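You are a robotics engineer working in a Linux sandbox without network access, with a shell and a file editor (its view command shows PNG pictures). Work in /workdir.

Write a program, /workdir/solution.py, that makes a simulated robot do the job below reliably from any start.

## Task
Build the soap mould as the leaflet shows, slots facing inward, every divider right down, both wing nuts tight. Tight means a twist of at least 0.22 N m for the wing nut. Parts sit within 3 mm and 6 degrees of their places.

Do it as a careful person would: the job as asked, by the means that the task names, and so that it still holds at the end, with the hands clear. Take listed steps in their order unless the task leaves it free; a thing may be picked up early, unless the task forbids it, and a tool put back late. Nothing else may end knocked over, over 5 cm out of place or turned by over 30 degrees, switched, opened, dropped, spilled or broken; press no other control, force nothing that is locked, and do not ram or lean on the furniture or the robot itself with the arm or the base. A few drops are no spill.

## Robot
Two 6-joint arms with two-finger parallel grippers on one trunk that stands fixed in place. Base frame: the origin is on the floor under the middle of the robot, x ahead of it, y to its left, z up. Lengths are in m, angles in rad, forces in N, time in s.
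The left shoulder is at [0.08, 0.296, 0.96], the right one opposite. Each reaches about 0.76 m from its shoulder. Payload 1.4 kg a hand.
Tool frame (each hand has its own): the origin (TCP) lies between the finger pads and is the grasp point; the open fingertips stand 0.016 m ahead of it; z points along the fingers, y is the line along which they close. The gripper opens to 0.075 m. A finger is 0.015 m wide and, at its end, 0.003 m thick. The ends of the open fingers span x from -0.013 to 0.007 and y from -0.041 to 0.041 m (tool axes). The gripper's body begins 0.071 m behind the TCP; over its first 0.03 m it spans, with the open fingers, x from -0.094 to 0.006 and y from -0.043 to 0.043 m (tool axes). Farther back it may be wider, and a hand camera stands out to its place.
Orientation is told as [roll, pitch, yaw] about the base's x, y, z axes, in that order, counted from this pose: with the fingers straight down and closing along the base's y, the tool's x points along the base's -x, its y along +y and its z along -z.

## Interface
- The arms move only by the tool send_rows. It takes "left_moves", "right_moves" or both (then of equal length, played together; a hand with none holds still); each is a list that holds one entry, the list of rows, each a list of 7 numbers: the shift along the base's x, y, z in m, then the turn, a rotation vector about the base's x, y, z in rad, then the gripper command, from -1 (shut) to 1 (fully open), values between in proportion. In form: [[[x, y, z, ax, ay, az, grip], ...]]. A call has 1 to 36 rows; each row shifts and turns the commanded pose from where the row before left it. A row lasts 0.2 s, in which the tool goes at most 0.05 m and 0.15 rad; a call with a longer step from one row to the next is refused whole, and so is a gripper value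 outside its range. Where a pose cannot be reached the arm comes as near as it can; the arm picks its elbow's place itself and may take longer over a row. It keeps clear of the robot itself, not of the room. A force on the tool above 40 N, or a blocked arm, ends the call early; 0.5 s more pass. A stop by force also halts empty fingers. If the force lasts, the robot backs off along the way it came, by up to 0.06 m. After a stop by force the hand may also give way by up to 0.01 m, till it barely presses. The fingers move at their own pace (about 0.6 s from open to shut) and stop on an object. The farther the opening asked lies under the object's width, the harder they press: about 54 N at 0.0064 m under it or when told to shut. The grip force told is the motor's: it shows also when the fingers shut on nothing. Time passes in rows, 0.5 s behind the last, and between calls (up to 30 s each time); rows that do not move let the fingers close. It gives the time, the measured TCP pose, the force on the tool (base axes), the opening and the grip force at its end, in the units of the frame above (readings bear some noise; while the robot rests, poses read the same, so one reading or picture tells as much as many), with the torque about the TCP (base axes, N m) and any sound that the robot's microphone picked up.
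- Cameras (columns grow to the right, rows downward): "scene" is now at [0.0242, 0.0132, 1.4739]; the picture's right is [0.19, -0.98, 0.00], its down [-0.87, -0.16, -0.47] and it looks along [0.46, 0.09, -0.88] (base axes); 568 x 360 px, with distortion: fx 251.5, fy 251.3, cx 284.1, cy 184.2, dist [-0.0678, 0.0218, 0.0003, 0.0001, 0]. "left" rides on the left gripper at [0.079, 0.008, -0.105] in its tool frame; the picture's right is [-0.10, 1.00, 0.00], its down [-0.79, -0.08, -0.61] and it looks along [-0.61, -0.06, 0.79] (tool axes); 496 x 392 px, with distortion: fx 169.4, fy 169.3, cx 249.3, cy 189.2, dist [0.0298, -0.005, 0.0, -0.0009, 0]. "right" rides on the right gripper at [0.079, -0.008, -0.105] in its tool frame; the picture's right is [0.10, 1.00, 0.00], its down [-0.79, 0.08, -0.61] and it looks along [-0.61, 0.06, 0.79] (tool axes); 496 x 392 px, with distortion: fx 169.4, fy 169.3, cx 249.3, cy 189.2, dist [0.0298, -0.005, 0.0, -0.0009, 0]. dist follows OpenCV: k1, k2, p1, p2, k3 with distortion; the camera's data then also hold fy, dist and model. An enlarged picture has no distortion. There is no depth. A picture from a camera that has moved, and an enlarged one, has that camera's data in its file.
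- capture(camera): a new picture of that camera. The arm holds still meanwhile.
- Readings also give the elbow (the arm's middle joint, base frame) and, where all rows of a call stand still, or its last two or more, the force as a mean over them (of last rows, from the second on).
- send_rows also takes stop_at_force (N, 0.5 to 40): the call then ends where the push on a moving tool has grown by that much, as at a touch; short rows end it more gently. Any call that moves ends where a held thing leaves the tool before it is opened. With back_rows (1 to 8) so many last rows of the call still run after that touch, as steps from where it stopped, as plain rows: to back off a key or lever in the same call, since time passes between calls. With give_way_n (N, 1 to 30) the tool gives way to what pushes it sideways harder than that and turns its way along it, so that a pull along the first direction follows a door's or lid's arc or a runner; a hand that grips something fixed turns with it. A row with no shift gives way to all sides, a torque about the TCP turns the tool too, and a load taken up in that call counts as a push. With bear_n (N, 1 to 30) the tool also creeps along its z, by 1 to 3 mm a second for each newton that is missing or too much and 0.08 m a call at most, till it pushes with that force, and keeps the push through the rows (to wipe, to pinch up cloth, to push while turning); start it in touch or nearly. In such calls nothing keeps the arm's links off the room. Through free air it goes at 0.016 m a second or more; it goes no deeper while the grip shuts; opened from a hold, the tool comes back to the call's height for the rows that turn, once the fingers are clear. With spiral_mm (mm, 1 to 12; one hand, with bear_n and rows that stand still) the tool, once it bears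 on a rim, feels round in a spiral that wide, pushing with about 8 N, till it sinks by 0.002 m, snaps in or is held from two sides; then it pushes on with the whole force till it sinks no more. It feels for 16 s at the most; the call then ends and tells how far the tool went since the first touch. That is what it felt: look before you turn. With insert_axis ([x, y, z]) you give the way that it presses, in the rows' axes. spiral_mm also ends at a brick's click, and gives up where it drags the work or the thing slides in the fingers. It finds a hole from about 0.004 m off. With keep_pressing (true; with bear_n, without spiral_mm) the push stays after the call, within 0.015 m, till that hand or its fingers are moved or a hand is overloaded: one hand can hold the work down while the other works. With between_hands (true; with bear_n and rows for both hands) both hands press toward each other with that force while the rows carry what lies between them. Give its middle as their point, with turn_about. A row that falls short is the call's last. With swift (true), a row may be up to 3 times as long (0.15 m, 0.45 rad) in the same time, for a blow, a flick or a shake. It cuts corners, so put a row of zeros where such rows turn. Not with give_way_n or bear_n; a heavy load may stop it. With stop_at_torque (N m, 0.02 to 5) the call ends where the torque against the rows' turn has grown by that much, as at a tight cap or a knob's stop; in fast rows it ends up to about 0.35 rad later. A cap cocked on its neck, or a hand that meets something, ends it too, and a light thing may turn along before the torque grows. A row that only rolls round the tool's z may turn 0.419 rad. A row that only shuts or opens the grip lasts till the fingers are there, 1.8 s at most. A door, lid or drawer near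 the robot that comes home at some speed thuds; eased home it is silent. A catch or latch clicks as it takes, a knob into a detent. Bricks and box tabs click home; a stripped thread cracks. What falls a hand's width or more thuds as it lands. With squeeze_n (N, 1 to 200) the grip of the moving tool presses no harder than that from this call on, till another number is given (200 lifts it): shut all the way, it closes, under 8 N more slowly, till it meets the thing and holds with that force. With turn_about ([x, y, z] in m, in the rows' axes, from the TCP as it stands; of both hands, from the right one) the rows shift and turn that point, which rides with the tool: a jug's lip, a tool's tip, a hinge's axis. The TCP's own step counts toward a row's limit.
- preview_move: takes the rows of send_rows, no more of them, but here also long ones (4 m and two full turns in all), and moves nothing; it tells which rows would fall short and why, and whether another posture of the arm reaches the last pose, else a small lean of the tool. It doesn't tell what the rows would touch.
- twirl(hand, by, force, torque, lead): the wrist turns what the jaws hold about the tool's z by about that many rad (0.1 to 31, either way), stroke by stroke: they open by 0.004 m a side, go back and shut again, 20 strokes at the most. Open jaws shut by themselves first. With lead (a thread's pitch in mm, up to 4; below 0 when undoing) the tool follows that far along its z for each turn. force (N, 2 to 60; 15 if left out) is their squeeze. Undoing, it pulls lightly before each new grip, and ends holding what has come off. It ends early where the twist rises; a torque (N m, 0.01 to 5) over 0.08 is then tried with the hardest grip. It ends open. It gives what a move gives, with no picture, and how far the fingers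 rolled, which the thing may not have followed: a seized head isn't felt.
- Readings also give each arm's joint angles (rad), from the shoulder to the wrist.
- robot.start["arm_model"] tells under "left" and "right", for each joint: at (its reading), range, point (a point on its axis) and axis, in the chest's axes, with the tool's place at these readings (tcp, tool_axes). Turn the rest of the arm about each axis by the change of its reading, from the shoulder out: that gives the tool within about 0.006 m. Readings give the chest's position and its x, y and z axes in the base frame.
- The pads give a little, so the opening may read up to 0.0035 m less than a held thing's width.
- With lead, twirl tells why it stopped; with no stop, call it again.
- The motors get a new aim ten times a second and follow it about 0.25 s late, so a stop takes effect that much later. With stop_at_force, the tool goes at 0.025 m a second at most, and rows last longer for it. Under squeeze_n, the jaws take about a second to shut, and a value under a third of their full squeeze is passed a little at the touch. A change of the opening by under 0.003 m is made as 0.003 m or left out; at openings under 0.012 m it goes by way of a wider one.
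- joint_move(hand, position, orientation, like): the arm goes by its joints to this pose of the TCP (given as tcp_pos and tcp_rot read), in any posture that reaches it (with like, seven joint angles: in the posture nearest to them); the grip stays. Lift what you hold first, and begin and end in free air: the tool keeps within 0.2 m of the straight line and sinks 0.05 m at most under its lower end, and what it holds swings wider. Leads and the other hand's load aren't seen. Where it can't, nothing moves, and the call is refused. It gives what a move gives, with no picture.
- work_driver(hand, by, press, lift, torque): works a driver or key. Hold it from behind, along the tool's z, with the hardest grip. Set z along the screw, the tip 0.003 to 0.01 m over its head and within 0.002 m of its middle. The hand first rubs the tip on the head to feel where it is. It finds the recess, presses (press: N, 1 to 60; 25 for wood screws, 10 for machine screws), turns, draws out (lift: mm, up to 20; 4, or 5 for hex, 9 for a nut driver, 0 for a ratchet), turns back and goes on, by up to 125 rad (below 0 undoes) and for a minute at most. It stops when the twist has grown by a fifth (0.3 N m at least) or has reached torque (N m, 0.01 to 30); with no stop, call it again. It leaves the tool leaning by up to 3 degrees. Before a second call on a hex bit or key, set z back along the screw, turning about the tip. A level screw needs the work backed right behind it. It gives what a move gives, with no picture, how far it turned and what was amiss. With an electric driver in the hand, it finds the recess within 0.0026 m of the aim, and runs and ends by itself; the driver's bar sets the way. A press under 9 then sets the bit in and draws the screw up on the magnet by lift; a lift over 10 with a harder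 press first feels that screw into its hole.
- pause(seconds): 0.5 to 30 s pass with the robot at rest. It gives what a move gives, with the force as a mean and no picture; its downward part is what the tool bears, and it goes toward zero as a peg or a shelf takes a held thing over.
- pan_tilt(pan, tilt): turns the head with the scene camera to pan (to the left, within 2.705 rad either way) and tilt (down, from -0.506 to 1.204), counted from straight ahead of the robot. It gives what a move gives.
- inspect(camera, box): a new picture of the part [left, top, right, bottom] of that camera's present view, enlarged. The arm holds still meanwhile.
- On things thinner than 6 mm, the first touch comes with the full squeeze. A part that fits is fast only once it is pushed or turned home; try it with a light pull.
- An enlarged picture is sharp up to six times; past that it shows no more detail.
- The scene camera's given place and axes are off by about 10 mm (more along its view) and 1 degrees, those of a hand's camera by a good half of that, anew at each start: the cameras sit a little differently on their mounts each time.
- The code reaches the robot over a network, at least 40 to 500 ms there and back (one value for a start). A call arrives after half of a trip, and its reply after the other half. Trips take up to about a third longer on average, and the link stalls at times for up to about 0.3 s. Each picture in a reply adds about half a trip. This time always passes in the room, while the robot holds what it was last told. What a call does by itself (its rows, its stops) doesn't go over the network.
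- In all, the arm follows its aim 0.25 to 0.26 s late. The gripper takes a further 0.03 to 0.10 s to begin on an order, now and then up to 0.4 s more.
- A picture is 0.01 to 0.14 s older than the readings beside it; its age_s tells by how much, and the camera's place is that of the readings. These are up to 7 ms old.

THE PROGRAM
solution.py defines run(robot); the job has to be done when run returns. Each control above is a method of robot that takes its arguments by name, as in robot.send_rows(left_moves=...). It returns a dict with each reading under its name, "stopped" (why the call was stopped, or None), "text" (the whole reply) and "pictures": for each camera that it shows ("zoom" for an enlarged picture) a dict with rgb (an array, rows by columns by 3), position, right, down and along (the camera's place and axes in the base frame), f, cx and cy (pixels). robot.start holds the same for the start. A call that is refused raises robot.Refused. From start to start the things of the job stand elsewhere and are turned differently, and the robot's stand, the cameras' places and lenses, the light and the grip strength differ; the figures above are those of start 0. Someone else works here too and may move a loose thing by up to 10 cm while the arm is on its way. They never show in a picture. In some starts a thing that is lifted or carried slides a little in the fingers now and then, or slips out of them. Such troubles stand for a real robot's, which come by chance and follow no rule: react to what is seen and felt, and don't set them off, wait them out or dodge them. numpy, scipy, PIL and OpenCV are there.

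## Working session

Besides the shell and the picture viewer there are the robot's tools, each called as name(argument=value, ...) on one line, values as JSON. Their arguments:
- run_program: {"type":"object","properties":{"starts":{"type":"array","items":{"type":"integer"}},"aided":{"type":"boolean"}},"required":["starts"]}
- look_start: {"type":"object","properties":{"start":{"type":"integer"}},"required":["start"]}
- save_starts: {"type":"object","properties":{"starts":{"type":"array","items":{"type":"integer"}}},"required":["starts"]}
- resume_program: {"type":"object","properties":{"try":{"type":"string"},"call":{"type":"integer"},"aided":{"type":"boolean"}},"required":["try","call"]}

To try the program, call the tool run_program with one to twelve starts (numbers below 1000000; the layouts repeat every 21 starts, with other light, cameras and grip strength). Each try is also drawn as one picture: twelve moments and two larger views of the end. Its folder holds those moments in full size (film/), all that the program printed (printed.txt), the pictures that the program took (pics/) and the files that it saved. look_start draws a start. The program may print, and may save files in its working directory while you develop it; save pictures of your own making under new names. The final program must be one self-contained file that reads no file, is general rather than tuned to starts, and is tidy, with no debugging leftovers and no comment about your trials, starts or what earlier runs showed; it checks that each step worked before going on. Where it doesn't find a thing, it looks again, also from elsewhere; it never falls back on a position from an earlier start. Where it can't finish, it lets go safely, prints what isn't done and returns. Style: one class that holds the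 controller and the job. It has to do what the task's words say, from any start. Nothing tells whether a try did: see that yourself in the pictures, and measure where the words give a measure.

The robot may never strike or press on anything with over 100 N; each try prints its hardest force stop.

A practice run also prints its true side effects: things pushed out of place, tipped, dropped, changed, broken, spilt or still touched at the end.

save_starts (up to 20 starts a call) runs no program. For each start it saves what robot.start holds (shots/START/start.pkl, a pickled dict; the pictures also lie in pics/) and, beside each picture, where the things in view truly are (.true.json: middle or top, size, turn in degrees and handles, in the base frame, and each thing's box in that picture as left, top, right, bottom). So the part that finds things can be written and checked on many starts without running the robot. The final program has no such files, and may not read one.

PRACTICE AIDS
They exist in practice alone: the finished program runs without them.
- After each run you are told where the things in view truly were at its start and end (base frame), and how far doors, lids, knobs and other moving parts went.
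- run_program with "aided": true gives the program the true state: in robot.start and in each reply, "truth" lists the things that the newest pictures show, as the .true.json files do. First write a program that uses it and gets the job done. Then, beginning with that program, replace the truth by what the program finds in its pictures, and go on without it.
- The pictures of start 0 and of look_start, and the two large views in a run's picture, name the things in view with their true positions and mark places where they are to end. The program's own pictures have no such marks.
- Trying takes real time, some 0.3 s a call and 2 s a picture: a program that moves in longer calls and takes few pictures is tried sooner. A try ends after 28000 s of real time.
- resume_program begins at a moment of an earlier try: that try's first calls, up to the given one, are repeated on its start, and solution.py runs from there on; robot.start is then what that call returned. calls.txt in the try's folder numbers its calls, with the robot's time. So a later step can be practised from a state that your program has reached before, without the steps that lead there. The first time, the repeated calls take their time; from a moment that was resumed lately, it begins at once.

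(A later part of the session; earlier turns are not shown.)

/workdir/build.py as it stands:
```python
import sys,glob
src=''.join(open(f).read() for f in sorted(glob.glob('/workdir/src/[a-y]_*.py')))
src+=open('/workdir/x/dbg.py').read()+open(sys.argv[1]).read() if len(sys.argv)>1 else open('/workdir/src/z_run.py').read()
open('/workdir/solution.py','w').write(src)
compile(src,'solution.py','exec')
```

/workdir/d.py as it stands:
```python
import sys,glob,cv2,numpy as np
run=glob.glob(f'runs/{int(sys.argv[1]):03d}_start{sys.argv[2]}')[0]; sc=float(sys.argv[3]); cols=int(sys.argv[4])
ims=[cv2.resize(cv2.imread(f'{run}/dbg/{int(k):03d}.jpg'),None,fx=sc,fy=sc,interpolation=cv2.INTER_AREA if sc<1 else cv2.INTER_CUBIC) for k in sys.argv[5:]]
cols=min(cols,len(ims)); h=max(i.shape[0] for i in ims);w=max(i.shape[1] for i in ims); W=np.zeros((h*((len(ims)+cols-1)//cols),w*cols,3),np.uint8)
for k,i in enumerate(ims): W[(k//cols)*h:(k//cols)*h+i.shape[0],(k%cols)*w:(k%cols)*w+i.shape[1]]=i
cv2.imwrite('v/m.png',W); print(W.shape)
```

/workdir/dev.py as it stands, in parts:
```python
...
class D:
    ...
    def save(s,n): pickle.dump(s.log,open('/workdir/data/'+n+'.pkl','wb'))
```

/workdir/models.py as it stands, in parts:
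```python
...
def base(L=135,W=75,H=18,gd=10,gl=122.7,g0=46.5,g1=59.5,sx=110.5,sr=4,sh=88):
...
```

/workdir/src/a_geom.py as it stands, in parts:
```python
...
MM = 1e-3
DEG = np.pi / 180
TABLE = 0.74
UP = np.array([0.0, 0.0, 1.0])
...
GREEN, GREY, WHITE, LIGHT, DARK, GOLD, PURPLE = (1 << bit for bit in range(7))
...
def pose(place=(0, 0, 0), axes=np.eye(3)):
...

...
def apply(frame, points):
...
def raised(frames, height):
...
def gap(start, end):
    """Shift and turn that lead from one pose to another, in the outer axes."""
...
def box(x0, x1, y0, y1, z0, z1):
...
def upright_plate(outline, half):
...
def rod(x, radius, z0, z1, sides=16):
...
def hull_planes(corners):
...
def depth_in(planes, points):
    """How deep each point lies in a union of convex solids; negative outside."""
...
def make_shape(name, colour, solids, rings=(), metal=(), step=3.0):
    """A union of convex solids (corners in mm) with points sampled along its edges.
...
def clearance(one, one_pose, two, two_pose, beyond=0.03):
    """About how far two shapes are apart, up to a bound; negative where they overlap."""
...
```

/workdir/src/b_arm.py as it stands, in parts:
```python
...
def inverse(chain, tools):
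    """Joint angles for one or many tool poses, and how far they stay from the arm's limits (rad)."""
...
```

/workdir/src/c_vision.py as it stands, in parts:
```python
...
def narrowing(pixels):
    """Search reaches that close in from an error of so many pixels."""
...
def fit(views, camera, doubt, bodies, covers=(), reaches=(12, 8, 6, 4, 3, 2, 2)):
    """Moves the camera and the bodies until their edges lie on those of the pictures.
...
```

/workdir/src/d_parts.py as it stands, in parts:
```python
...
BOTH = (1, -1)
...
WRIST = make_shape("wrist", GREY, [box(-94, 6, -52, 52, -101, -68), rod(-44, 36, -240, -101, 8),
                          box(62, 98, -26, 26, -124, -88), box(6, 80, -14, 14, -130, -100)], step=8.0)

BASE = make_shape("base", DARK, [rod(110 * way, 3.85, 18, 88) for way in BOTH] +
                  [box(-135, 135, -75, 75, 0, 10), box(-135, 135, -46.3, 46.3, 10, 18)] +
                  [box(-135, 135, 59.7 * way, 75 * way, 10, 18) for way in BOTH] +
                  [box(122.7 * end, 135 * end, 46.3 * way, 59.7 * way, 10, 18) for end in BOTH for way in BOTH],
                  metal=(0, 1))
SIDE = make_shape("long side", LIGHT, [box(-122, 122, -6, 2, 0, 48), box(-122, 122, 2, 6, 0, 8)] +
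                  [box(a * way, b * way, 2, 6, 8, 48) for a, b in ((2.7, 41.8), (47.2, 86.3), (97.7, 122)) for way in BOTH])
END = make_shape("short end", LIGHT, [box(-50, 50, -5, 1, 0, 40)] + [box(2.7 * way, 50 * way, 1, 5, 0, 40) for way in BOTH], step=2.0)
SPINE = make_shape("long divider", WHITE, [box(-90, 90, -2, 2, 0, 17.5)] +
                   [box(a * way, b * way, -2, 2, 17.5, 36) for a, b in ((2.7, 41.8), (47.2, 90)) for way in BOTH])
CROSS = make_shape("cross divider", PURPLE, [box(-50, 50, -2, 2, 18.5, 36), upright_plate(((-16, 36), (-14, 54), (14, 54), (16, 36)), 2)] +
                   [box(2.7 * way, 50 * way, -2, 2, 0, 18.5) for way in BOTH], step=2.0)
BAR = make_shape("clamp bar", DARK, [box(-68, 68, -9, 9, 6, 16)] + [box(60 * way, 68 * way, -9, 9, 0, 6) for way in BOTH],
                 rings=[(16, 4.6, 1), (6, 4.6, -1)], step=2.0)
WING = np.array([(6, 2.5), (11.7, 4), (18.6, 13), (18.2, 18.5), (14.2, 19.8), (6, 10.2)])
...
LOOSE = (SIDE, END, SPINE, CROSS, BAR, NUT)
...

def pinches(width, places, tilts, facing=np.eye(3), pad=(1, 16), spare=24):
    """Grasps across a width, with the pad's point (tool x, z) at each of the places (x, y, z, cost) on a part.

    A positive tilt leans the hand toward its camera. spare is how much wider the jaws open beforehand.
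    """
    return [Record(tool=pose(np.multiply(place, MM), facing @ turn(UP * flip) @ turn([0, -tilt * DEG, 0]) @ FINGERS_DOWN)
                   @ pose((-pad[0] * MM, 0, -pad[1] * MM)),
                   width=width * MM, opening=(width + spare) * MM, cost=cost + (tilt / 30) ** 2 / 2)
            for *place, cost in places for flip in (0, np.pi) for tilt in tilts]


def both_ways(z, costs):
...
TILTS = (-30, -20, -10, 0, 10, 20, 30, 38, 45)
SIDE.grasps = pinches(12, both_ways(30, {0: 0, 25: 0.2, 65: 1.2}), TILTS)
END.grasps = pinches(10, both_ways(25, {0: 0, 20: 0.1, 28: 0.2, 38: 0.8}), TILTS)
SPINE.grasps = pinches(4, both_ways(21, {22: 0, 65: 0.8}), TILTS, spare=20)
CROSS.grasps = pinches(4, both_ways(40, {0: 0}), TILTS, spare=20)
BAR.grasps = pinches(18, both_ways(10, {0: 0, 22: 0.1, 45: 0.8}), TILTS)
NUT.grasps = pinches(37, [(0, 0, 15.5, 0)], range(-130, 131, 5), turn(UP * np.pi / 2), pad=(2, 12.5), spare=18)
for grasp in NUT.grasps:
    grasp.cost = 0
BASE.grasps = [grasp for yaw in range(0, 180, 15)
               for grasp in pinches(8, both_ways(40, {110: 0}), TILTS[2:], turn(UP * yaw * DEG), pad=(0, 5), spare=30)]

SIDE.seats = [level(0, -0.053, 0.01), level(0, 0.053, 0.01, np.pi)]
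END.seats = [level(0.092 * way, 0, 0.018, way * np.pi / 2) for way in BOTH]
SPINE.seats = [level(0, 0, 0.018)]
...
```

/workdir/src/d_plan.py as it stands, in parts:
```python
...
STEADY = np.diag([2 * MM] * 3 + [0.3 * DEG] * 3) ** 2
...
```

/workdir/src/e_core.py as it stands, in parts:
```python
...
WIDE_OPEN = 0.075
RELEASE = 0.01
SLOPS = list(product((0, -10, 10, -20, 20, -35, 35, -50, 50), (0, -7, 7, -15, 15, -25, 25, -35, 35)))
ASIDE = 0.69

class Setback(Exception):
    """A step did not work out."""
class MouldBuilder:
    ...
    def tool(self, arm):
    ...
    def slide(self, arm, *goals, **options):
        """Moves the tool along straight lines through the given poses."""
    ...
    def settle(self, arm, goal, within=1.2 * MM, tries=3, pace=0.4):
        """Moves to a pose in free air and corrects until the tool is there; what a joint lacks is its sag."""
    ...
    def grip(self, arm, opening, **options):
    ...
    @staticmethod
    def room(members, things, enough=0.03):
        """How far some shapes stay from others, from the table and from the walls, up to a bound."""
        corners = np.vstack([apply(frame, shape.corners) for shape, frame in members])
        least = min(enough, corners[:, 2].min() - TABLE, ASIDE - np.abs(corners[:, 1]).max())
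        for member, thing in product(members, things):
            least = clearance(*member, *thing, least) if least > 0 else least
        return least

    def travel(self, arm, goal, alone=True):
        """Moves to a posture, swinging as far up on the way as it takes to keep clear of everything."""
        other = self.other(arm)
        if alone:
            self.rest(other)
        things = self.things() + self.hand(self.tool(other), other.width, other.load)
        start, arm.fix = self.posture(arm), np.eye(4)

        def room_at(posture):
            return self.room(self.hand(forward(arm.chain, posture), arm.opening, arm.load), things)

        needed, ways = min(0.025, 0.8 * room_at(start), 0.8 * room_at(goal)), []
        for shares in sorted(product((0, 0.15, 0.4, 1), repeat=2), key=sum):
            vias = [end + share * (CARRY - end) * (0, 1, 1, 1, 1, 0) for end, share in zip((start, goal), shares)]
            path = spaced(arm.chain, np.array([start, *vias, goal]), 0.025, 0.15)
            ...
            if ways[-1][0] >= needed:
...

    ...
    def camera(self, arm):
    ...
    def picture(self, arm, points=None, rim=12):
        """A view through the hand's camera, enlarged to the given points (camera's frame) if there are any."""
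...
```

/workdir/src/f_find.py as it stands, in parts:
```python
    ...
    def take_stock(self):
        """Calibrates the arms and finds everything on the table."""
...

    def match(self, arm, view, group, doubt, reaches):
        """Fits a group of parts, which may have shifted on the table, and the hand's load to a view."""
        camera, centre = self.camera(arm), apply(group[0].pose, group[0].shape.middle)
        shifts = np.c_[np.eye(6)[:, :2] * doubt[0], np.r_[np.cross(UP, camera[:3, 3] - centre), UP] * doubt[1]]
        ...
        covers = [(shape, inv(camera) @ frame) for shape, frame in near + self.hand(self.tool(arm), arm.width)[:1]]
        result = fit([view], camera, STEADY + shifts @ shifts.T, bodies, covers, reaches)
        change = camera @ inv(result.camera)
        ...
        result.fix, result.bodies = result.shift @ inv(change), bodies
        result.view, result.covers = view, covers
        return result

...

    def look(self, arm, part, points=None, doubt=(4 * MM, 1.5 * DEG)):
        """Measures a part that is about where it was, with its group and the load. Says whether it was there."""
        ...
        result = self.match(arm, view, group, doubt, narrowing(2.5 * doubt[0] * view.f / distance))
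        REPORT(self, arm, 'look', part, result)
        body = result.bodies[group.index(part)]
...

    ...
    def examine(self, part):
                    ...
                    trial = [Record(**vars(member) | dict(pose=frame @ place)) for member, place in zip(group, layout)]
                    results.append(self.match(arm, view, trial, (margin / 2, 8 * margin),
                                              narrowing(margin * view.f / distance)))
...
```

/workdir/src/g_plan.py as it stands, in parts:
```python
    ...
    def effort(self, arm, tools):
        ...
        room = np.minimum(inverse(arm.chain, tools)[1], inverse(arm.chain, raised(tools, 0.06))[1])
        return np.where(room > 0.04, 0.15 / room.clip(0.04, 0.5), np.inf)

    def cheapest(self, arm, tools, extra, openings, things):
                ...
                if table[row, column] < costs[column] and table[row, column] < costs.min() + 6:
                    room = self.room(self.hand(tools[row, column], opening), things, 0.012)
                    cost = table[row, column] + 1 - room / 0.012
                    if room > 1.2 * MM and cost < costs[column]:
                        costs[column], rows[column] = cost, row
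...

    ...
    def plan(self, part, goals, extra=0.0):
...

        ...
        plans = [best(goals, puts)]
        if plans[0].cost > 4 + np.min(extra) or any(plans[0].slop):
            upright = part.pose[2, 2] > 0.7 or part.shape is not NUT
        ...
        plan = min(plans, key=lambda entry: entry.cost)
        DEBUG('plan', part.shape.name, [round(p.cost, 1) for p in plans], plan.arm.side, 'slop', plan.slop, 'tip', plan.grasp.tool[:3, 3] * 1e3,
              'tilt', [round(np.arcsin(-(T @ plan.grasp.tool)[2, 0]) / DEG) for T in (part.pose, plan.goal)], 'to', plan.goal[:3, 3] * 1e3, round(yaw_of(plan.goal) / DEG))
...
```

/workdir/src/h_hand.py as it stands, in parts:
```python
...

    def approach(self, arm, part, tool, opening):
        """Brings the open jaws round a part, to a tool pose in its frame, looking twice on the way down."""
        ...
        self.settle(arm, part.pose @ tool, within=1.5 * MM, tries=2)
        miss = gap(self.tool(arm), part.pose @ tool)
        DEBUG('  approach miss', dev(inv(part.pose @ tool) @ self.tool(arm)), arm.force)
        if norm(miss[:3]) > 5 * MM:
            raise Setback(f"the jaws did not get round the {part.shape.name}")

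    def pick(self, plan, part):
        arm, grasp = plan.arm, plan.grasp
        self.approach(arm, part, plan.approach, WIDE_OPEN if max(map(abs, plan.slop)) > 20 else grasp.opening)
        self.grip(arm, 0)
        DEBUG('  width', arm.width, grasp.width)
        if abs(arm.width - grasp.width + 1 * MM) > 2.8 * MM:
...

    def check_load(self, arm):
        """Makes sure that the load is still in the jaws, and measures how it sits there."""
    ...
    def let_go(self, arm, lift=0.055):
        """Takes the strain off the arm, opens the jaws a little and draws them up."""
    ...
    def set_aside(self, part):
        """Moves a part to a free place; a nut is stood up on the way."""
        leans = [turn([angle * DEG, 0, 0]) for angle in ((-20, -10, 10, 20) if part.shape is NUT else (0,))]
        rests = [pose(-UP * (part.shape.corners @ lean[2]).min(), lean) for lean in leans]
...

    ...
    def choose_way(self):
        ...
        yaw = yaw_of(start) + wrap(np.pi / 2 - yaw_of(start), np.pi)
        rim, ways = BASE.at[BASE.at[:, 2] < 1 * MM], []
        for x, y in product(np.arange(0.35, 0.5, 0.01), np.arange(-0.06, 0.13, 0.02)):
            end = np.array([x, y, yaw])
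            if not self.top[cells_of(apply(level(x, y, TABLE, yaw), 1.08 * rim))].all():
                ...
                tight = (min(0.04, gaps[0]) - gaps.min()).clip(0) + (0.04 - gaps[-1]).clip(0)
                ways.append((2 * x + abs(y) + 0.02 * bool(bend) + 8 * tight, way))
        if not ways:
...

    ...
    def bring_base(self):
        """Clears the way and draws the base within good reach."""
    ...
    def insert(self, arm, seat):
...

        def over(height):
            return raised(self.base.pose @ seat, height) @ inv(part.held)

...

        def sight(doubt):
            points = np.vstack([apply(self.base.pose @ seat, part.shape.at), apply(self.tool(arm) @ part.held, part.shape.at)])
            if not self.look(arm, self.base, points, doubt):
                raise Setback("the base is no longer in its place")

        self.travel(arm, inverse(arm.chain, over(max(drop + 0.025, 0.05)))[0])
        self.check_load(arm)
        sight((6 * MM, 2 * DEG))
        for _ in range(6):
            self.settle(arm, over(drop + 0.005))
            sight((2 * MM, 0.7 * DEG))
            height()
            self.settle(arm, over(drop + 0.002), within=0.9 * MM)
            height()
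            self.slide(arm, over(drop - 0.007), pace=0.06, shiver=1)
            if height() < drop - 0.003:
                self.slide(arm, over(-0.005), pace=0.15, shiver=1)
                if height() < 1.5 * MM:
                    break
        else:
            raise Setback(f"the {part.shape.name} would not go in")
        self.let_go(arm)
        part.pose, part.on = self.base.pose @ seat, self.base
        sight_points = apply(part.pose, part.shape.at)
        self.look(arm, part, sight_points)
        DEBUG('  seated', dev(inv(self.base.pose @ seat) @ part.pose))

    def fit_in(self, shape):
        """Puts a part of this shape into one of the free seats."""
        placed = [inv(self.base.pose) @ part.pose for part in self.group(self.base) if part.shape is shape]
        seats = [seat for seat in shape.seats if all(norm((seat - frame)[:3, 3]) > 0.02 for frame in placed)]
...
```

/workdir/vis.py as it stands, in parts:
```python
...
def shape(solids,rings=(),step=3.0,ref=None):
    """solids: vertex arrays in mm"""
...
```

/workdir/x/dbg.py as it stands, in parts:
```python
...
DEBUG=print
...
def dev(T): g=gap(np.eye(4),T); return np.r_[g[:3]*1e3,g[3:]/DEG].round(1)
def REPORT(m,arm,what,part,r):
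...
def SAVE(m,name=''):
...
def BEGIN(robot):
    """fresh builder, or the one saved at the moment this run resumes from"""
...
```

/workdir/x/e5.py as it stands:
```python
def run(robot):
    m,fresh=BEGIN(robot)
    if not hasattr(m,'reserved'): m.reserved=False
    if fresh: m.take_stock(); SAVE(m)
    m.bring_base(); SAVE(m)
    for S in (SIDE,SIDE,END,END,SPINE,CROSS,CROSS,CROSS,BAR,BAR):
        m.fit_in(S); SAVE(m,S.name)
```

View /workdir/v/m.png

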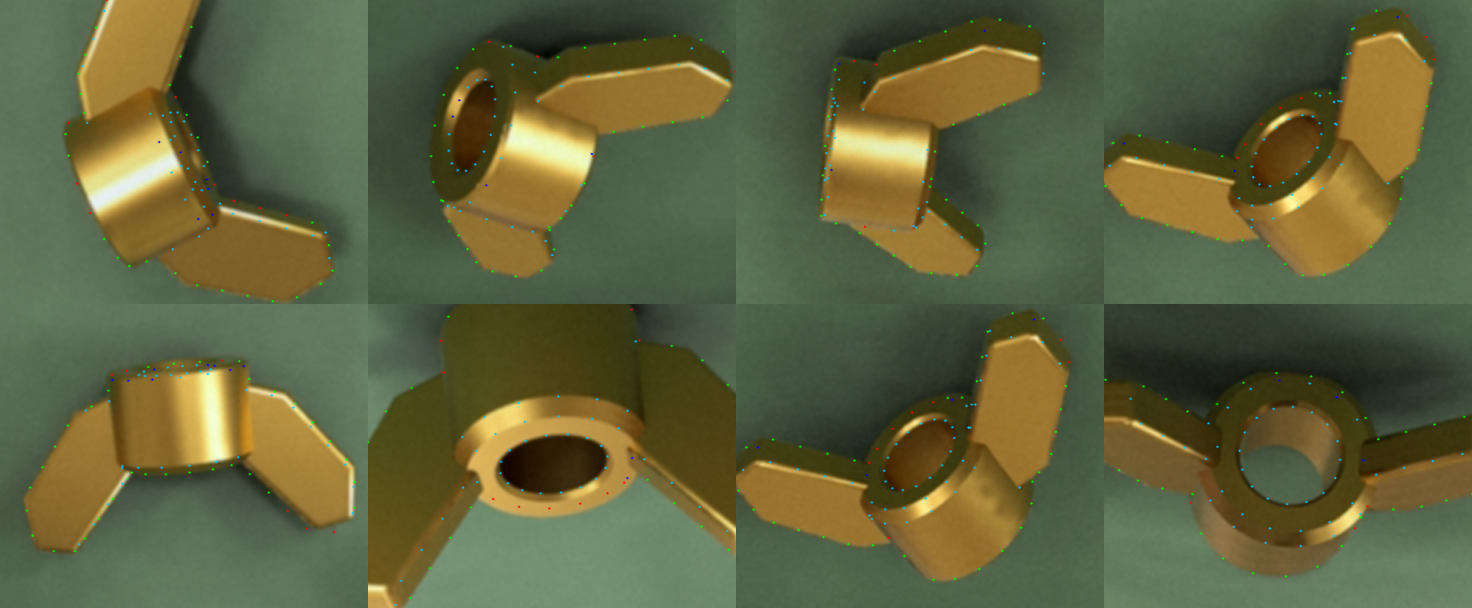

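```bash
cd /workdir && export OMP_NUM_THREADS=1 OPENBLAS_NUM_THREADS=1 && cat > ed.py <<'E'
def sub(f,*pairs):
    p='/workdir/src/'+f if '/' not in f else '/workdir/'+f
    s=open(p).read()
    for a,b in zip(pairs[::2],pairs[1::2]):
        if s.count(a)!=1: print('!!',f,s.count(a),'matches:',a[:70])
        s=s.replace(a,b)
    open(p,'w').write(s)
def between(f,a,b,new):
    p='/workdir/src/'+f; s=open(p).read(); i=s.index(a); j=s.index(b,i+1) if b else len(s)
    open(p,'w').write(s[:i]+new+s[j:])
E
python3 - <<'E'
from ed import *
between('d_parts.py','WING =','BLOCK =','''WING = np.array([(6.2, 2.2), (11.7, 3.7), (18.65, 12.5), (18.1, 18.3), (13.9, 19.3), (6.2, 10.6)])
NUT = make_shape("wing nut", GOLD, [np.vstack([rod(0, 7.8, 0, 9.3), rod(0, 6.75, 10.2, 10.2)[::2]])] +
                 [upright_plate(WING * (way, 1), 1.55) for way in BOTH], rings=[(10.2, 4.3, 1), (0, 4.3, -1)], step=1.2)
''')
sub('d_parts.py',"cost=cost + (tilt / 30) ** 2 / 2)","cost=cost, sink=sink * MM)","spare=24):","spare=24, sink=0):",
 "spare is how much wider the jaws open beforehand.","The jaws first open wider by spare, and are set down\n    deeper by sink, so that they feel the table.",
 "[(0, 0, 15.5, 0)]","[(0, 0, 14, 0)]","""pad=(2, 12.5), spare=18)
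for grasp in NUT.grasps:
    grasp.cost = 0
""","""pad=(1, 13), spare=16, sink=4)
""","box(62, 98, -26, 26, -124, -88)","box(60, 100, -28, 28, -126, -84)")
sub('g_plan.py',"0.15 / room.clip(0.04, 0.5), np.inf)","0.15 / room.clip(0.04, 0.5) + 3 * (1 + tools[..., 2, 2]), np.inf)",
 "if room > 1.2 * MM","if room > 0.5 * MM","[round(p.cost, 1) for p in plans]","np.array([p.cost for p in plans])")
sub('h_hand.py',"def approach(self, arm, part, tool, opening):","def approach(self, arm, part, tool, opening, sink=0.0):",
"""        miss = gap(self.tool(arm), part.pose @ tool)
        DEBUG('  approach miss'""","""        if sink:
            self.slide(arm, raised(part.pose @ tool, -sink), pace=0.1, shiver=0.7)
        miss = gap(self.tool(arm), part.pose @ tool)
        DEBUG('  approach miss'""","if norm(miss[:3]) > 5 * MM:","if norm(miss[:3]) > 6 * MM + sink:",
"""else grasp.opening)
        self.grip(arm, 0)""","""else grasp.opening,
                      grasp.sink)
        self.grip(arm, 0, squeeze_n=20 if grasp.sink else 200)""",
"(-20, -10, 10, 20)","(-22, 22)",
"""        rim, ways = BASE.at[BASE.at[:, 2] < 1 * MM], []
""","""        rim, ways = BASE.at[BASE.at[:, 2] < 1 * MM], []
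        loose = [apply(part.pose, part.shape.corners) for part in self.parts if part.shape in LOOSE and not part.on]
""","""                ways.append((2 * x + abs(y) + 0.02 * bool(bend) + 8 * tight, way))""",
"""                swept = np.concatenate([apply(frame, 1.25 * rim[::8]) for frame in way])
                inside = hull_planes(np.vstack([swept - UP, swept + UP]))[None]
                in_the_way = sum(depth_in(inside, corners).max() > 0 for corners in loose)
                ways.append((2 * x + abs(y) + 0.02 * bool(bend) + 8 * tight + 0.04 * in_the_way, way))""",
"""        self.grip(arm, 0)
        if arm.width < 4""","""        self.grip(arm, 0, squeeze_n=200)
        if arm.width < 4""")
E
python3 build.py x/e5.py
```

```text
(no output)
```

resume_program(try="015_start0", call=68)

```text
start 0: the program crashed; ended at 185 s after 53 calls; force stops 0; side effects: mould nut is still touched; mould base is still touched; picture: runs/017_start0/film.png
truly, at the start (base frame, m): mould base middle [0.509, 0.13, 0.784], turned -90.0 degrees; long mould side middle [0.327, 0.382, 0.764], turned 92.0 degrees; short mould end middle [0.462, 0.316, 0.76], turned -31.0 degrees; clamp bar middle [0.351, 0.126, 0.748], turned 139.0 degrees; long mould side middle [0.65, 0.533, 0.764], turned 178.0 degrees; short mould end middle [0.625, 0.277, 0.76], turned -76.0 degrees; clamp bar middle [0.539, 0.411, 0.748], turned 6.0 degrees; long divider middle [0.584, -0.161, 0.764], turned -58.0 degrees; cross divider middle [0.498, -0.215, 0.773], turned -58.0 degrees; cross divider middle [0.526, -0.197, 0.773], turned -58.0 degrees; cross divider middle [0.555, -0.179, 0.773], turned -58.0 degrees; wing nut middle [0.384, 0.007, 0.747], turned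 160.0 degrees; wing nut middle [0.429, -0.157, 0.747], turned -32.0 degrees; divider block middle [0.541, -0.188, 0.747], turned -58.0 degrees
truly, at the end (base frame, m): mould base middle [0.509, 0.13, 0.784], turned -90.0 degrees; long mould side middle [0.327, 0.382, 0.764], turned 92.0 degrees; short mould end middle [0.446, 0.391, 0.76], turned 91.0 degrees; clamp bar middle [0.386, 0.45, 0.748], turned -179.0 degrees; long mould side middle [0.65, 0.533, 0.764], turned 178.0 degrees; short mould end middle [0.625, 0.277, 0.76], turned -76.0 degrees; clamp bar middle [0.539, 0.411, 0.748], turned 6.0 degrees; long divider middle [0.584, -0.161, 0.764], turned -58.0 degrees; cross divider middle [0.498, -0.215, 0.773], turned -58.0 degrees; cross divider middle [0.526, -0.197, 0.773], turned -58.0 degrees; cross divider middle [0.555, -0.179, 0.773], turned -58.0 degrees; wing nut middle [0.4, -0.007, 0.748], turned 122.0 degrees; wing nut middle [0.429, -0.157, 0.747], turned -32.0 degrees; divider block middle [0.541, -0.188, 0.747], turned -58.0 degrees; leaflet middle [0.794, 0.028, 0.873], turned -100.0 degrees
]
#7 load l BAR z2.1 0.99/126 shift [0. 0. 0.] fix [0. 0. 0.] held [ 0.1  0.1 -0.3  0.1 -0.5 -0.2]
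  put [-0.7  0.8 -3.7  0.1  0.1  0.1] [0.8 1.  1.1]
#8 look l BAR z2.4 0.94/172 shift [-0.2 -0.6 -0.2] fix [ 1.6  0.  -0. ]
  scores [140.09 120.45  -8.15  -8.15 -23.88 -23.88]
#9 examine l END z2.7 0.99/228 shift [1.2 2.7 2.4] fix [ 4.5 -0.6  0.1]
  scores [143.4  143.4  123.29 123.29]
#10 examine l END z3.3 0.99/225 shift [ 0.4 -0.   0. ] fix [-0.2 -0.2  0.1]
plan short end [1.14] left slop (0, 0) tip [ 1.  0. 41.] tilt [0, 0] to [450. 390. 740.] 90
#11 look l END z2.9 0.84/194 shift [-3.1  1.3 -0.2] fix [ 3.6 -0.5  0.1]
#12 look l END z2.8 0.95/205 shift [ 0.5 -0.2  0.3] fix [ 1.1 -0.2  0.1]
  approach miss [-0.9  0.3 -1.  -0.1 -0.3 -0. ] [1.1 0.3 0.8]
  width 0.0091 0.01
#13 load l END z2.5 0.96/114 shift [0. 0. 0.] fix [0. 0. 0.] held [-0.6 -0.4 -0.  -0.4  0.1 -0.1]
#14 load l END z2.5 0.88/112 shift [0. 0. 0.] fix [0. 0. 0.] held [ 0.   0.2  0.1  0.   0.1 -0. ]
  put [ 0.1 -0.7 -4.3 -0.  -0.1 -0. ] [0.7 0.4 1.2]
#15 look l END z3.0 0.95/206 shift [-0.1 -0.1  0. ] fix [ 3.  -0.1 -0.2]
  scores [ 66.31 -10.54 -14.3  -28.35 -29.55 -29.63 -32.58 -32.58]
#16 examine l NUT z4.4 0.75/151 shift [-3.4  0.1  2.7] fix [ 0.2  0.  -0. ]
  scores [ 57.25 -10.42 -36.25 -36.56]
#17 examine l NUT z6.0 0.60/137 shift [ 0.  -0.  -0.2] fix [ 0.2  0.1 -0. ]
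plan wing nut [3.24] left slop (0, 0) tip [ 0.   10.76 21.37] tilt [-30, 38] to [ 360.   -240.    742.95] 30
#18 look l NUT z5.9 0.85/113 shift [ 1.4 -0.6  0. ] fix [-0.6  0.1 -0. ]
#19 look l NUT z6.0 0.74/95 shift [-0.4  0.  -0.1] fix [ 0.8  0.1 -0. ]
  approach miss [ 3.8 -1.4 -3.9  0.3  1.2  0.3] [-1.2  2.6  5.8]
  width 0.0074 0.037
Traceback (most recent call last):
  File "solution.py", line 1418, in run
    m.bring_base(); SAVE(m)
    ~~~~~~~~~~~~^^
  File "solution.py", line 1303, in bring_base
    self.set_aside(part)
    ~~~~~~~~~~~~~~^^^^^^
  File "solution.py", line 1239, in set_aside
    plan = self.fetch(part, *self.spots(part, rests))
  File "solution.py", line 1229, in fetch
    self.pick(plan, part)
    ~~~~~~~~~^^^^^^^^^^^^
  File "solution.py", line 1177, in pick
    raise Setback(f"the jaws did not shut on the {part.shape.name}")
<run_path>.Setback: the jaws did not shut on the wing nut
```

```bash
cd /workdir && ls runs/017_start0/film && tail -8 runs/017_start0/calls.txt && python3 - <<'E'
from PIL import Image
import glob
im=Image.open('runs/017_start0/film.png'); print(im.size)
w,h=im.size; im.crop((0,int(h*0.58),w,h)).save('v/m.png')
E
```

```text
00_89s.png
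01_97s.png
02_103s.png
03_110s.png
04_116s.png
05_123s.png
06_139s.png
07_149s.png
08_158s.png
09_172s.png
10_185s.png
11_185s.png
114 171.8 s send_rows
115 171.9 s inspect
116 174.4 s send_rows
117 174.6 s inspect
118 176.8 s send_rows
119 178.7 s send_rows
120 180.8 s send_rows
121 184.5 s send_rows
(1280, 1000)
```

View /workdir/v/m.png

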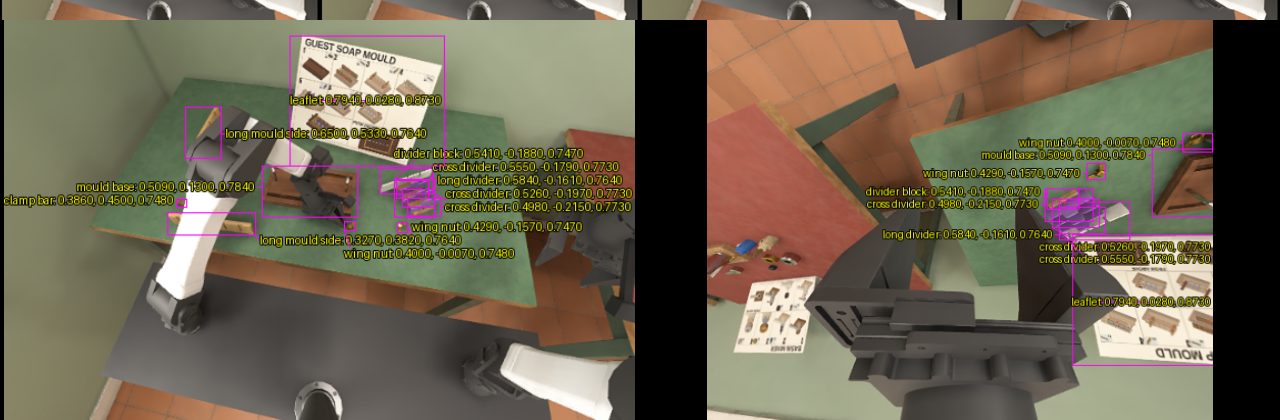

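```bash
cd /workdir && export OMP_NUM_THREADS=1 OPENBLAS_NUM_THREADS=1 && python3 - <<'E'
from ed import *
between('e_core.py','    def room(members','    def travel','''    def room(members, things, enough=0.03):
        """How far some shapes stay from others, from the table and from the walls, up to a bound."""
        least = enough
        for shape, frame in members:
            corners = apply(frame, shape.corners)
            height = corners[:, 2].min() - TABLE
            least = min(least, height + (0.012 if shape is not WRIST and height > -1 * MM else 0),
                        ASIDE - np.abs(corners[:, 1]).max())
            for thing in things:
                least = clearance(shape, frame, *thing, least) if least > 0 else least
        return least

''')
sub('g_plan.py',"things, 0.012)","things, 0.015)","+ 1 - room / 0.012","+ 6 * (1 - room / 0.015) ** 2","room > 0.5 * MM","room > 1.2 * MM",
"plans[0].cost > 4 + np.min(extra) or any(plans[0].slop)","plans[0].cost > 3 + np.min(extra)")
E
python3 build.py x/e5.py
```

```text
(no output)
```

resume_program(try="015_start0", call=68)

```text
start 0: the program crashed; ended at 447 s after 199 calls; force stops 0; side effects: mould side is still touched; picture: runs/018_start0/film.png
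truly, at the start (base frame, m): mould base middle [0.509, 0.13, 0.784], turned -90.0 degrees; long mould side middle [0.327, 0.382, 0.764], turned 92.0 degrees; short mould end middle [0.462, 0.316, 0.76], turned -31.0 degrees; clamp bar middle [0.351, 0.126, 0.748], turned 139.0 degrees; long mould side middle [0.65, 0.533, 0.764], turned 178.0 degrees; short mould end middle [0.625, 0.277, 0.76], turned -76.0 degrees; clamp bar middle [0.539, 0.411, 0.748], turned 6.0 degrees; long divider middle [0.584, -0.161, 0.764], turned -58.0 degrees; cross divider middle [0.498, -0.215, 0.773], turned -58.0 degrees; cross divider middle [0.526, -0.197, 0.773], turned -58.0 degrees; cross divider middle [0.555, -0.179, 0.773], turned -58.0 degrees; wing nut middle [0.384, 0.007, 0.747], turned 160.0 degrees; wing nut middle [0.429, -0.157, 0.747], turned -32.0 degrees; divider block middle [0.541, -0.188, 0.747], turned -58.0 degrees
truly, at the end (base frame, m): mould base middle [0.363, 0.035, 0.784], turned -86.0 degrees; long mould side middle [0.31, 0.027, 0.782], turned -86.0 degrees; short mould end middle [0.446, 0.392, 0.76], turned 91.0 degrees; clamp bar middle [0.387, 0.45, 0.748], turned -179.0 degrees; long mould side middle [0.65, 0.533, 0.764], turned 178.0 degrees; short mould end middle [0.625, 0.277, 0.76], turned -76.0 degrees; clamp bar middle [0.539, 0.411, 0.748], turned 6.0 degrees; long divider middle [0.584, -0.161, 0.764], turned -58.0 degrees; cross divider middle [0.498, -0.215, 0.773], turned -58.0 degrees; cross divider middle [0.526, -0.197, 0.773], turned -58.0 degrees; cross divider middle [0.555, -0.179, 0.773], turned -58.0 degrees; wing nut middle [0.338, -0.208, 0.75], turned 91.0 degrees; wing nut middle [0.429, -0.157, 0.747], turned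 -32.0 degrees; divider block middle [0.541, -0.188, 0.747], turned -58.0 degrees
6 load l SIDE z1.4 0.67/96 shift [0. 0. 0.] fix [0. 0. 0.] held [-0.4 -0.3 -0.1 -0.1  1.5 -0.2]
#47 look l BASE z1.3 1.00/457 0.69/100 shift [-1.3 -0.4 -0. ] fix [-1.4  0.  -0. ] held [-0.  -0.1 -0.1 -0.   0.1  0. ]
#48 look l BASE z1.4 1.00/395 0.77/99 shift [-0.2  0.3  0.1] fix [-0.7  0.1  0.2] held [ 0. -0. -0. -0.  0. -0.]
  at [-0.2  0.3  9.9 -0.3  0.2 -0.2] [ 0.4 -0.8 -0.5]
  at [ 0.1 -0.3  9.4 -0.1  0.1 -0. ] [-2.4  4.1 -0.6]
  at [ 0.8  0.   7.   0.1 -0.1 -0.1] [-0.6  1.3  0.3]
#49 look l BASE z1.4 1.00/407 0.79/104 shift [-0.   0.7  0.2] fix [ 0.3 -0.  -0. ] held [ 0.  0.  0. -0. -0. -0.]
  at [ 0.7  0.3 12.4  0.1 -0.2 -0.1] [ 0.9 -1.2 -2.6]
  at [ 0.3  0.3 10.6  0.2 -0.  -0.1] [ 0.4 -0.7  0.1]
  at [-0.1  0.1  7.1  0.  -0.  -0.2] [-1.6  1.4  0.5]
#50 look l BASE z1.4 1.00/403 0.79/102 shift [-0.2 -0.3  0. ] fix [0.1 0.  0.1] held [ 0.2 -0.  -0.2 -0.  -0.1 -0. ]
  at [ 0.2  0.4 13.7 -0.  -0.1 -0.1] [-0.1  0.7 -0.2]
  at [-0.3  0.3  9.3  0.1  0.  -0.2] [ 0.1  0.9 -0.1]
  at [-0.4  0.3  7.1  0.1  0.  -0.2] [-1.5  0.7  2.1]
#51 look l BASE z1.4 1.00/406 0.81/105 shift [-0.3 -0.2  0.1] fix [ 0.1 -0.  -0.1] held [ 0.2 -0.  -0.1 -0.  -0.1 -0. ]
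  at [ 0.6  0.4 12.5  0.1 -0.2 -0. ] [-0.3  0.6 -1.2]
  at [-0.3  0.2  9.9  0.1  0.  -0.2] [ 2.6 -3.5 -1.6]
  at [-0.2  0.1  6.8 -0.1  0.1 -0.2] [0.8 0.4 3. ]
#52 look l BASE z1.4 1.00/413 0.83/105 shift [0.1 0.3 0. ] fix [ 0.1 -0.1 -0. ] held [ 0.2 -0.  -0.2  0.  -0.3 -0.1]
  at [ 0.9  0.3 11.8  0.1 -0.4 -0.1] [ 1.1 -0.7 -0.2]
  at [ 0.1  0.5  9.9 -0.1 -0.1  0. ] [ 0.6 -1.3 -1.4]
  at [-0.1 -0.1  6.9  0.  -0.1 -0.2] [0.9 1.1 2.2]
#53 look l BASE z1.4 1.00/420 0.87/109 shift [ 0.  -0.8  0.1] fix [0.1 0.  0. ] held [ 0.1  0.1 -0.  -0.  -0.1  0. ]
  at [-1.2  0.5 13.3  0.  -0.1  0. ] [ 1.5 -1.3 -0.8]
  at [-0.5 -0.  10.3  0.1  0.2 -0.1] [ 0.9  0.3 -0.5]
  at [ 0.2 -0.   7.  -0.1  0.  -0.1] [0. 0. 3.]
Traceback (most recent call last):
  File "solution.py", line 1424, in run
    m.fit_in(S); SAVE(m,S.name)
    ~~~~~~~~^^^
  File "solution.py", line 1372, in fit_in
    self.insert(plan.arm, seats[plan.index])
    ~~~~~~~~~~~^^^^^^^^^^^^^^^^^^^^^^^^^^^^^
  File "solution.py", line 1356, in insert
    raise Setback(f"the {part.shape.name} would not go in")
<run_path>.Setback: the long side would not go in
```

```bash
cd /workdir && grep -n -E "plan|base|drag|spin|saved|SIDE|miss" runs/018_start0/printed.txt | cut -c1-170 | tail -52; python3 d.py 18 0 1.5 2 45 50
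```

```text
7:plan clamp bar [1.44] left slop (0, 0) tip [-1.  0. 26.] tilt [0, 0] to [390. 450. 740.] -90
10:  approach miss [ 0.4  0.7 -0.3 -0.1  0.1  0.1] [-2.8  1.4 -0.9]
20:plan short end [1.14] left slop (0, 0) tip [ 1.  0. 41.] tilt [0, 0] to [450. 390. 740.] 90
23:  approach miss [ 0.   1.  -1.1 -0.1  0.  -0.1] [ 1.1  0.  -0.7]
33:plan wing nut [3.22] left slop (0, 0) tip [ 0.   11.76 19.63] tilt [30, -38] to [ 330.   -210.    742.95] 90
36:  approach miss [ 0.7  0.5  1.9 -0.  -0.1 -0. ] [0.3 0.1 1.3]
42:base [510.5  123.76] 89.16851904701846 left 0.18410893797655728
45:  approach miss [-0.6 -2.1  0.7  0.1 -0.1  0. ] [-4.2  4.  -0.1]
46:  dragged left [-54.15 -37.74   0.  ] [-46.29 -34.19   0.  ] [5.3 0.2 0. ]
48:  spin -8.448215954886715 -15.33510949760545
49:base [490.02  83.1 ] 73.88680204393108 left 0.17097195993105394
52:  approach miss [ 0.4  0.8  0.2 -0.1  0.1 -0. ] [ 0.9 -1.   0.6]
53:  dragged left [-70.68   2.53  -0.  ] [-71.79  11.88   0.  ] [4.9 1.1 0.5]
55:  spin 15.253892760961518 16.379713463844876
56:base [451.41  94.24] 90.06325405275179 left 0.1178543096476081
59:  approach miss [-0.3  0.9  0.   0.   0.1  0. ] [ 5.1  4.2 -0.4]
60:  dragged right [-50.92 -45.95  -0.  ] [-37.99 -36.34   0.  ] [5.8 4.4 2.9]
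62:  spin -7.054251300873054 -12.245729274947129
63:base [444.94  56.  ] 78.27246395426826 left 0.11246643569855153
66:  approach miss [ 0.5  0.4 -0.2  0.  -0.1  0. ] [-3.7  1.4  1.4]
67:  dragged left [-72.73 -10.12  -0.  ] [-78.01  -1.03   0.  ] [4.3 0.6 0.4]
69:  spin 16.53392334297672 16.463894756541237
70:base [397.53  54.5 ] 94.09927571009413 left 0.05718406505838832
73:  approach miss [ 0.1  1.2 -0.1 -0.  -0.   0.1] [-3.1 -3.3  0.6]
74:  dragged right [-45.39 -34.78  -0.  ] [-37.31 -24.73   0.  ] [5.1 3.8 1.6]
76:  spin -7.557536821184948 -8.301039310159402
77:base [382.8   31.37] 86.31010309169436 left 0.031888549597823126
80:  approach miss [-0.5  0.1 -0.2 -0.1 -0.2  0.2] [ 0.9 -0.8  0.7]
81:  dragged left [-29.88 -11.14  -0.  ] [-34.53  -4.42  -0.  ] [-1.3  4.   1. ]
83:  spin 7.287598945693936 7.191365615807434
84:base [361.97  28.39] 92.94452171895443 left 0.011443652937687848
85:== saved  call 214 t 351.3
87:#41 examine l SIDE z2.0 1.00/473 shift [ 0.5 -5.  -0.5] fix [ 3.7 -0.4 -0.3]
89:#42 examine l SIDE z2.2 1.00/471 shift [ 0.2 -0.5  0.1] fix [ 0.1 -0.1 -0.1]
90:plan long side [0.6] left slop (0, 0) tip [ 1.  0. 46.] tilt [0, 0] to [309.04  25.67 750.  ] -87
91:#43 look l SIDE z1.5 1.00/202 shift [-0.3 -2.8  0.1] fix [-1.4  0.   0. ]
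92:#44 look l SIDE z1.5 0.96/243 shift [ 0.5 -0.5 -0.1] fix [ 0.9  0.1 -0.1]
93:  approach miss [-0.9  0.4 -0.1  0.2 -0.  -0.2] [-1.1 -1.2  0.4]
95:#45 load l SIDE z1.4 1.00/114 shift [0. 0. 0.] fix [0. 0. 0.] held [ 0.1 -0.3 -0.6 -1.   0.  -0.5]
96:#46 load l SIDE z1.4 0.67/96 shift [0. 0. 0.] fix [0. 0. 0.] held [-0.4 -0.3 -0.1 -0.1  1.5 -0.2]
131:    self.insert(plan.arm, seats[plan.index])
(582, 1488, 3)
```

View /workdir/v/m.png

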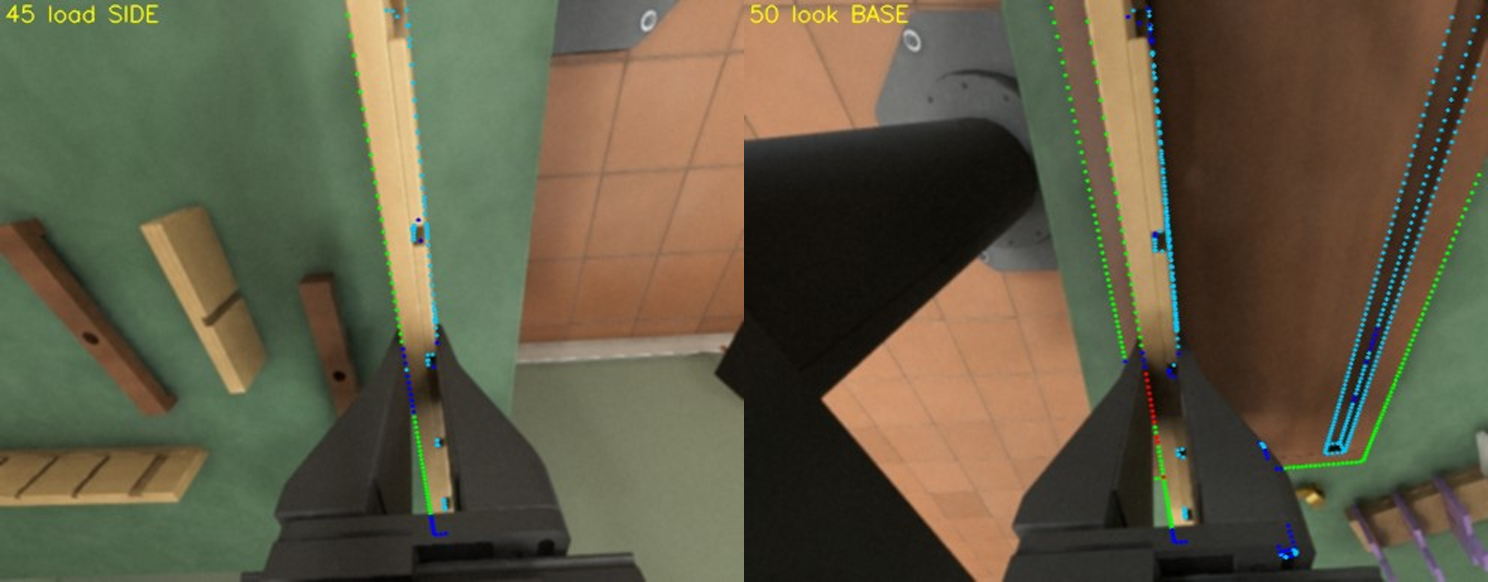

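```bash
cd /workdir && export OMP_NUM_THREADS=1 OPENBLAS_NUM_THREADS=1 && python3 - <<'E'
from ed import *
sub('d_parts.py',"both_ways(30, {0: 0, 25: 0.2, 65: 1.2})","both_ways(30, {0: 0, 25: 0, 55: 0.1, 72: 0.5})",
"both_ways(21, {22: 0, 65: 0.8})","both_ways(21, {22: 0, 65: 0.5})",
"""
SIDE.seats =""","""for kind in (SIDE, END, SPINE, CROSS, BAR):
    for grasp in kind.grasps:  # the camera should see the end of the part that lies under it
        x, _, z = apply(inv(grasp.tool), kind.corners).T
        grasp.cost += min(3, 100 * max(0, (x - 0.15 * z).max() - 0.075))

SIDE.seats =""")
between('f_find.py','    def match(','        camera, centre','''    def match(self, arm, views, group, doubt, reaches):
        """Fits a group of parts, which may have shifted on the table, and the hand's load to some views."""
''')
sub('f_find.py',"fit([view], camera, STEADY","fit(views, camera, STEADY","result.view, result.covers = view, covers","result.view, result.covers = views[-1], covers",
"self.match(arm, view, trial","self.match(arm, [view], trial")
between('f_find.py','    def look(','        REPORT(self, arm, \'look\'','''    def look(self, arm, part, *spots, doubt=(4 * MM, 1.5 * DEG)):
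        """Measures a part that is about where it was, with its group and the load. Says whether it was there.

        Each of the spots, which are sets of points, gets an enlarged picture.
        """
        group, views = self.group(part), []
        for points in spots or [apply(part.pose, part.shape.at)]:
            points = apply(inv(self.camera(arm)), points)
            spread = doubt[0] / np.median(norm(points, axis=1))
            views.append(self.picture(arm, points, 6 + 2 * spread * arm.lens.f))
        result = self.match(arm, views, group, doubt, narrowing(2.5 * spread * views[-1].f))
''')
between('h_hand.py','        def sight(doubt)','    def fit_in','''        def sight(doubt):
            points = np.vstack([apply(self.base.pose @ seat, part.shape.at), apply(self.tool(arm) @ part.held, part.shape.at)])
            along = apply(inv(self.camera(arm)), points)
            along = along[:, 1] / along[:, 2]
            spots = [points, points[along < along.min() + 0.25]] if doubt[0] < 3 * MM else [points]
            if not self.look(arm, self.base, *spots, doubt=doubt):
                raise Setback("the base is no longer in its place")

        self.travel(arm, inverse(arm.chain, over(max(drop + 0.025, 0.05)))[0])
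        self.check_load(arm)
        sight((6 * MM, 2 * DEG))
        for probe in PROBES * MM:
            self.settle(arm, over(drop + 0.005))
            sight((2 * MM, 0.7 * DEG))
            height()
            self.settle(arm, over(drop + 0.002, probe), within=0.9 * MM)
            height()
            self.slide(arm, over(drop - 0.007, probe), pace=0.06, shiver=1)
            if height() < drop - 0.003:
                self.slide(arm, over(-0.005), pace=0.15, shiver=1)
                if height() < 1.5 * MM:
                    break
        else:
            raise Setback(f"the {part.shape.name} would not go in")
        self.let_go(arm)
        part.pose, part.on = self.base.pose @ seat, self.base
        self.look(arm, part)
        DEBUG('  seated', dev(inv(self.base.pose @ seat) @ part.pose))

''')
sub('h_hand.py',"""        def over(height):
            return raised(self.base.pose @ seat, height) @ inv(part.held)""","""        def over(height, aside=(0, 0)):
            return self.base.pose @ seat @ pose((*aside, height)) @ inv(part.held)""")
sub('e_core.py',"RELEASE = 0.01\n","RELEASE = 0.01\nPROBES = np.array([(0, 0), (0, 0), (1.5, 0), (-1.5, 0), (0, 1), (0, -1), (3, 0), (-3, 0), (0, 0)])\n")
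E
echo /workdir/runs/018_start0/state214.pkl > x/resume.txt
cat > x/e6.py <<'E'
def run(robot):
    m,fresh=BEGIN(robot)
    if fresh: m.take_stock(); SAVE(m)
    if m.reserved is False: m.bring_base(); SAVE(m)
    for S in (SIDE,END,SPINE,CROSS,BAR):
        while any(p.shape is S and p.on is not m.base for p in m.parts):
            m.fit_in(S); SAVE(m,S.name)
E
python3 build.py x/e6.py
```

```text
(no output)
```

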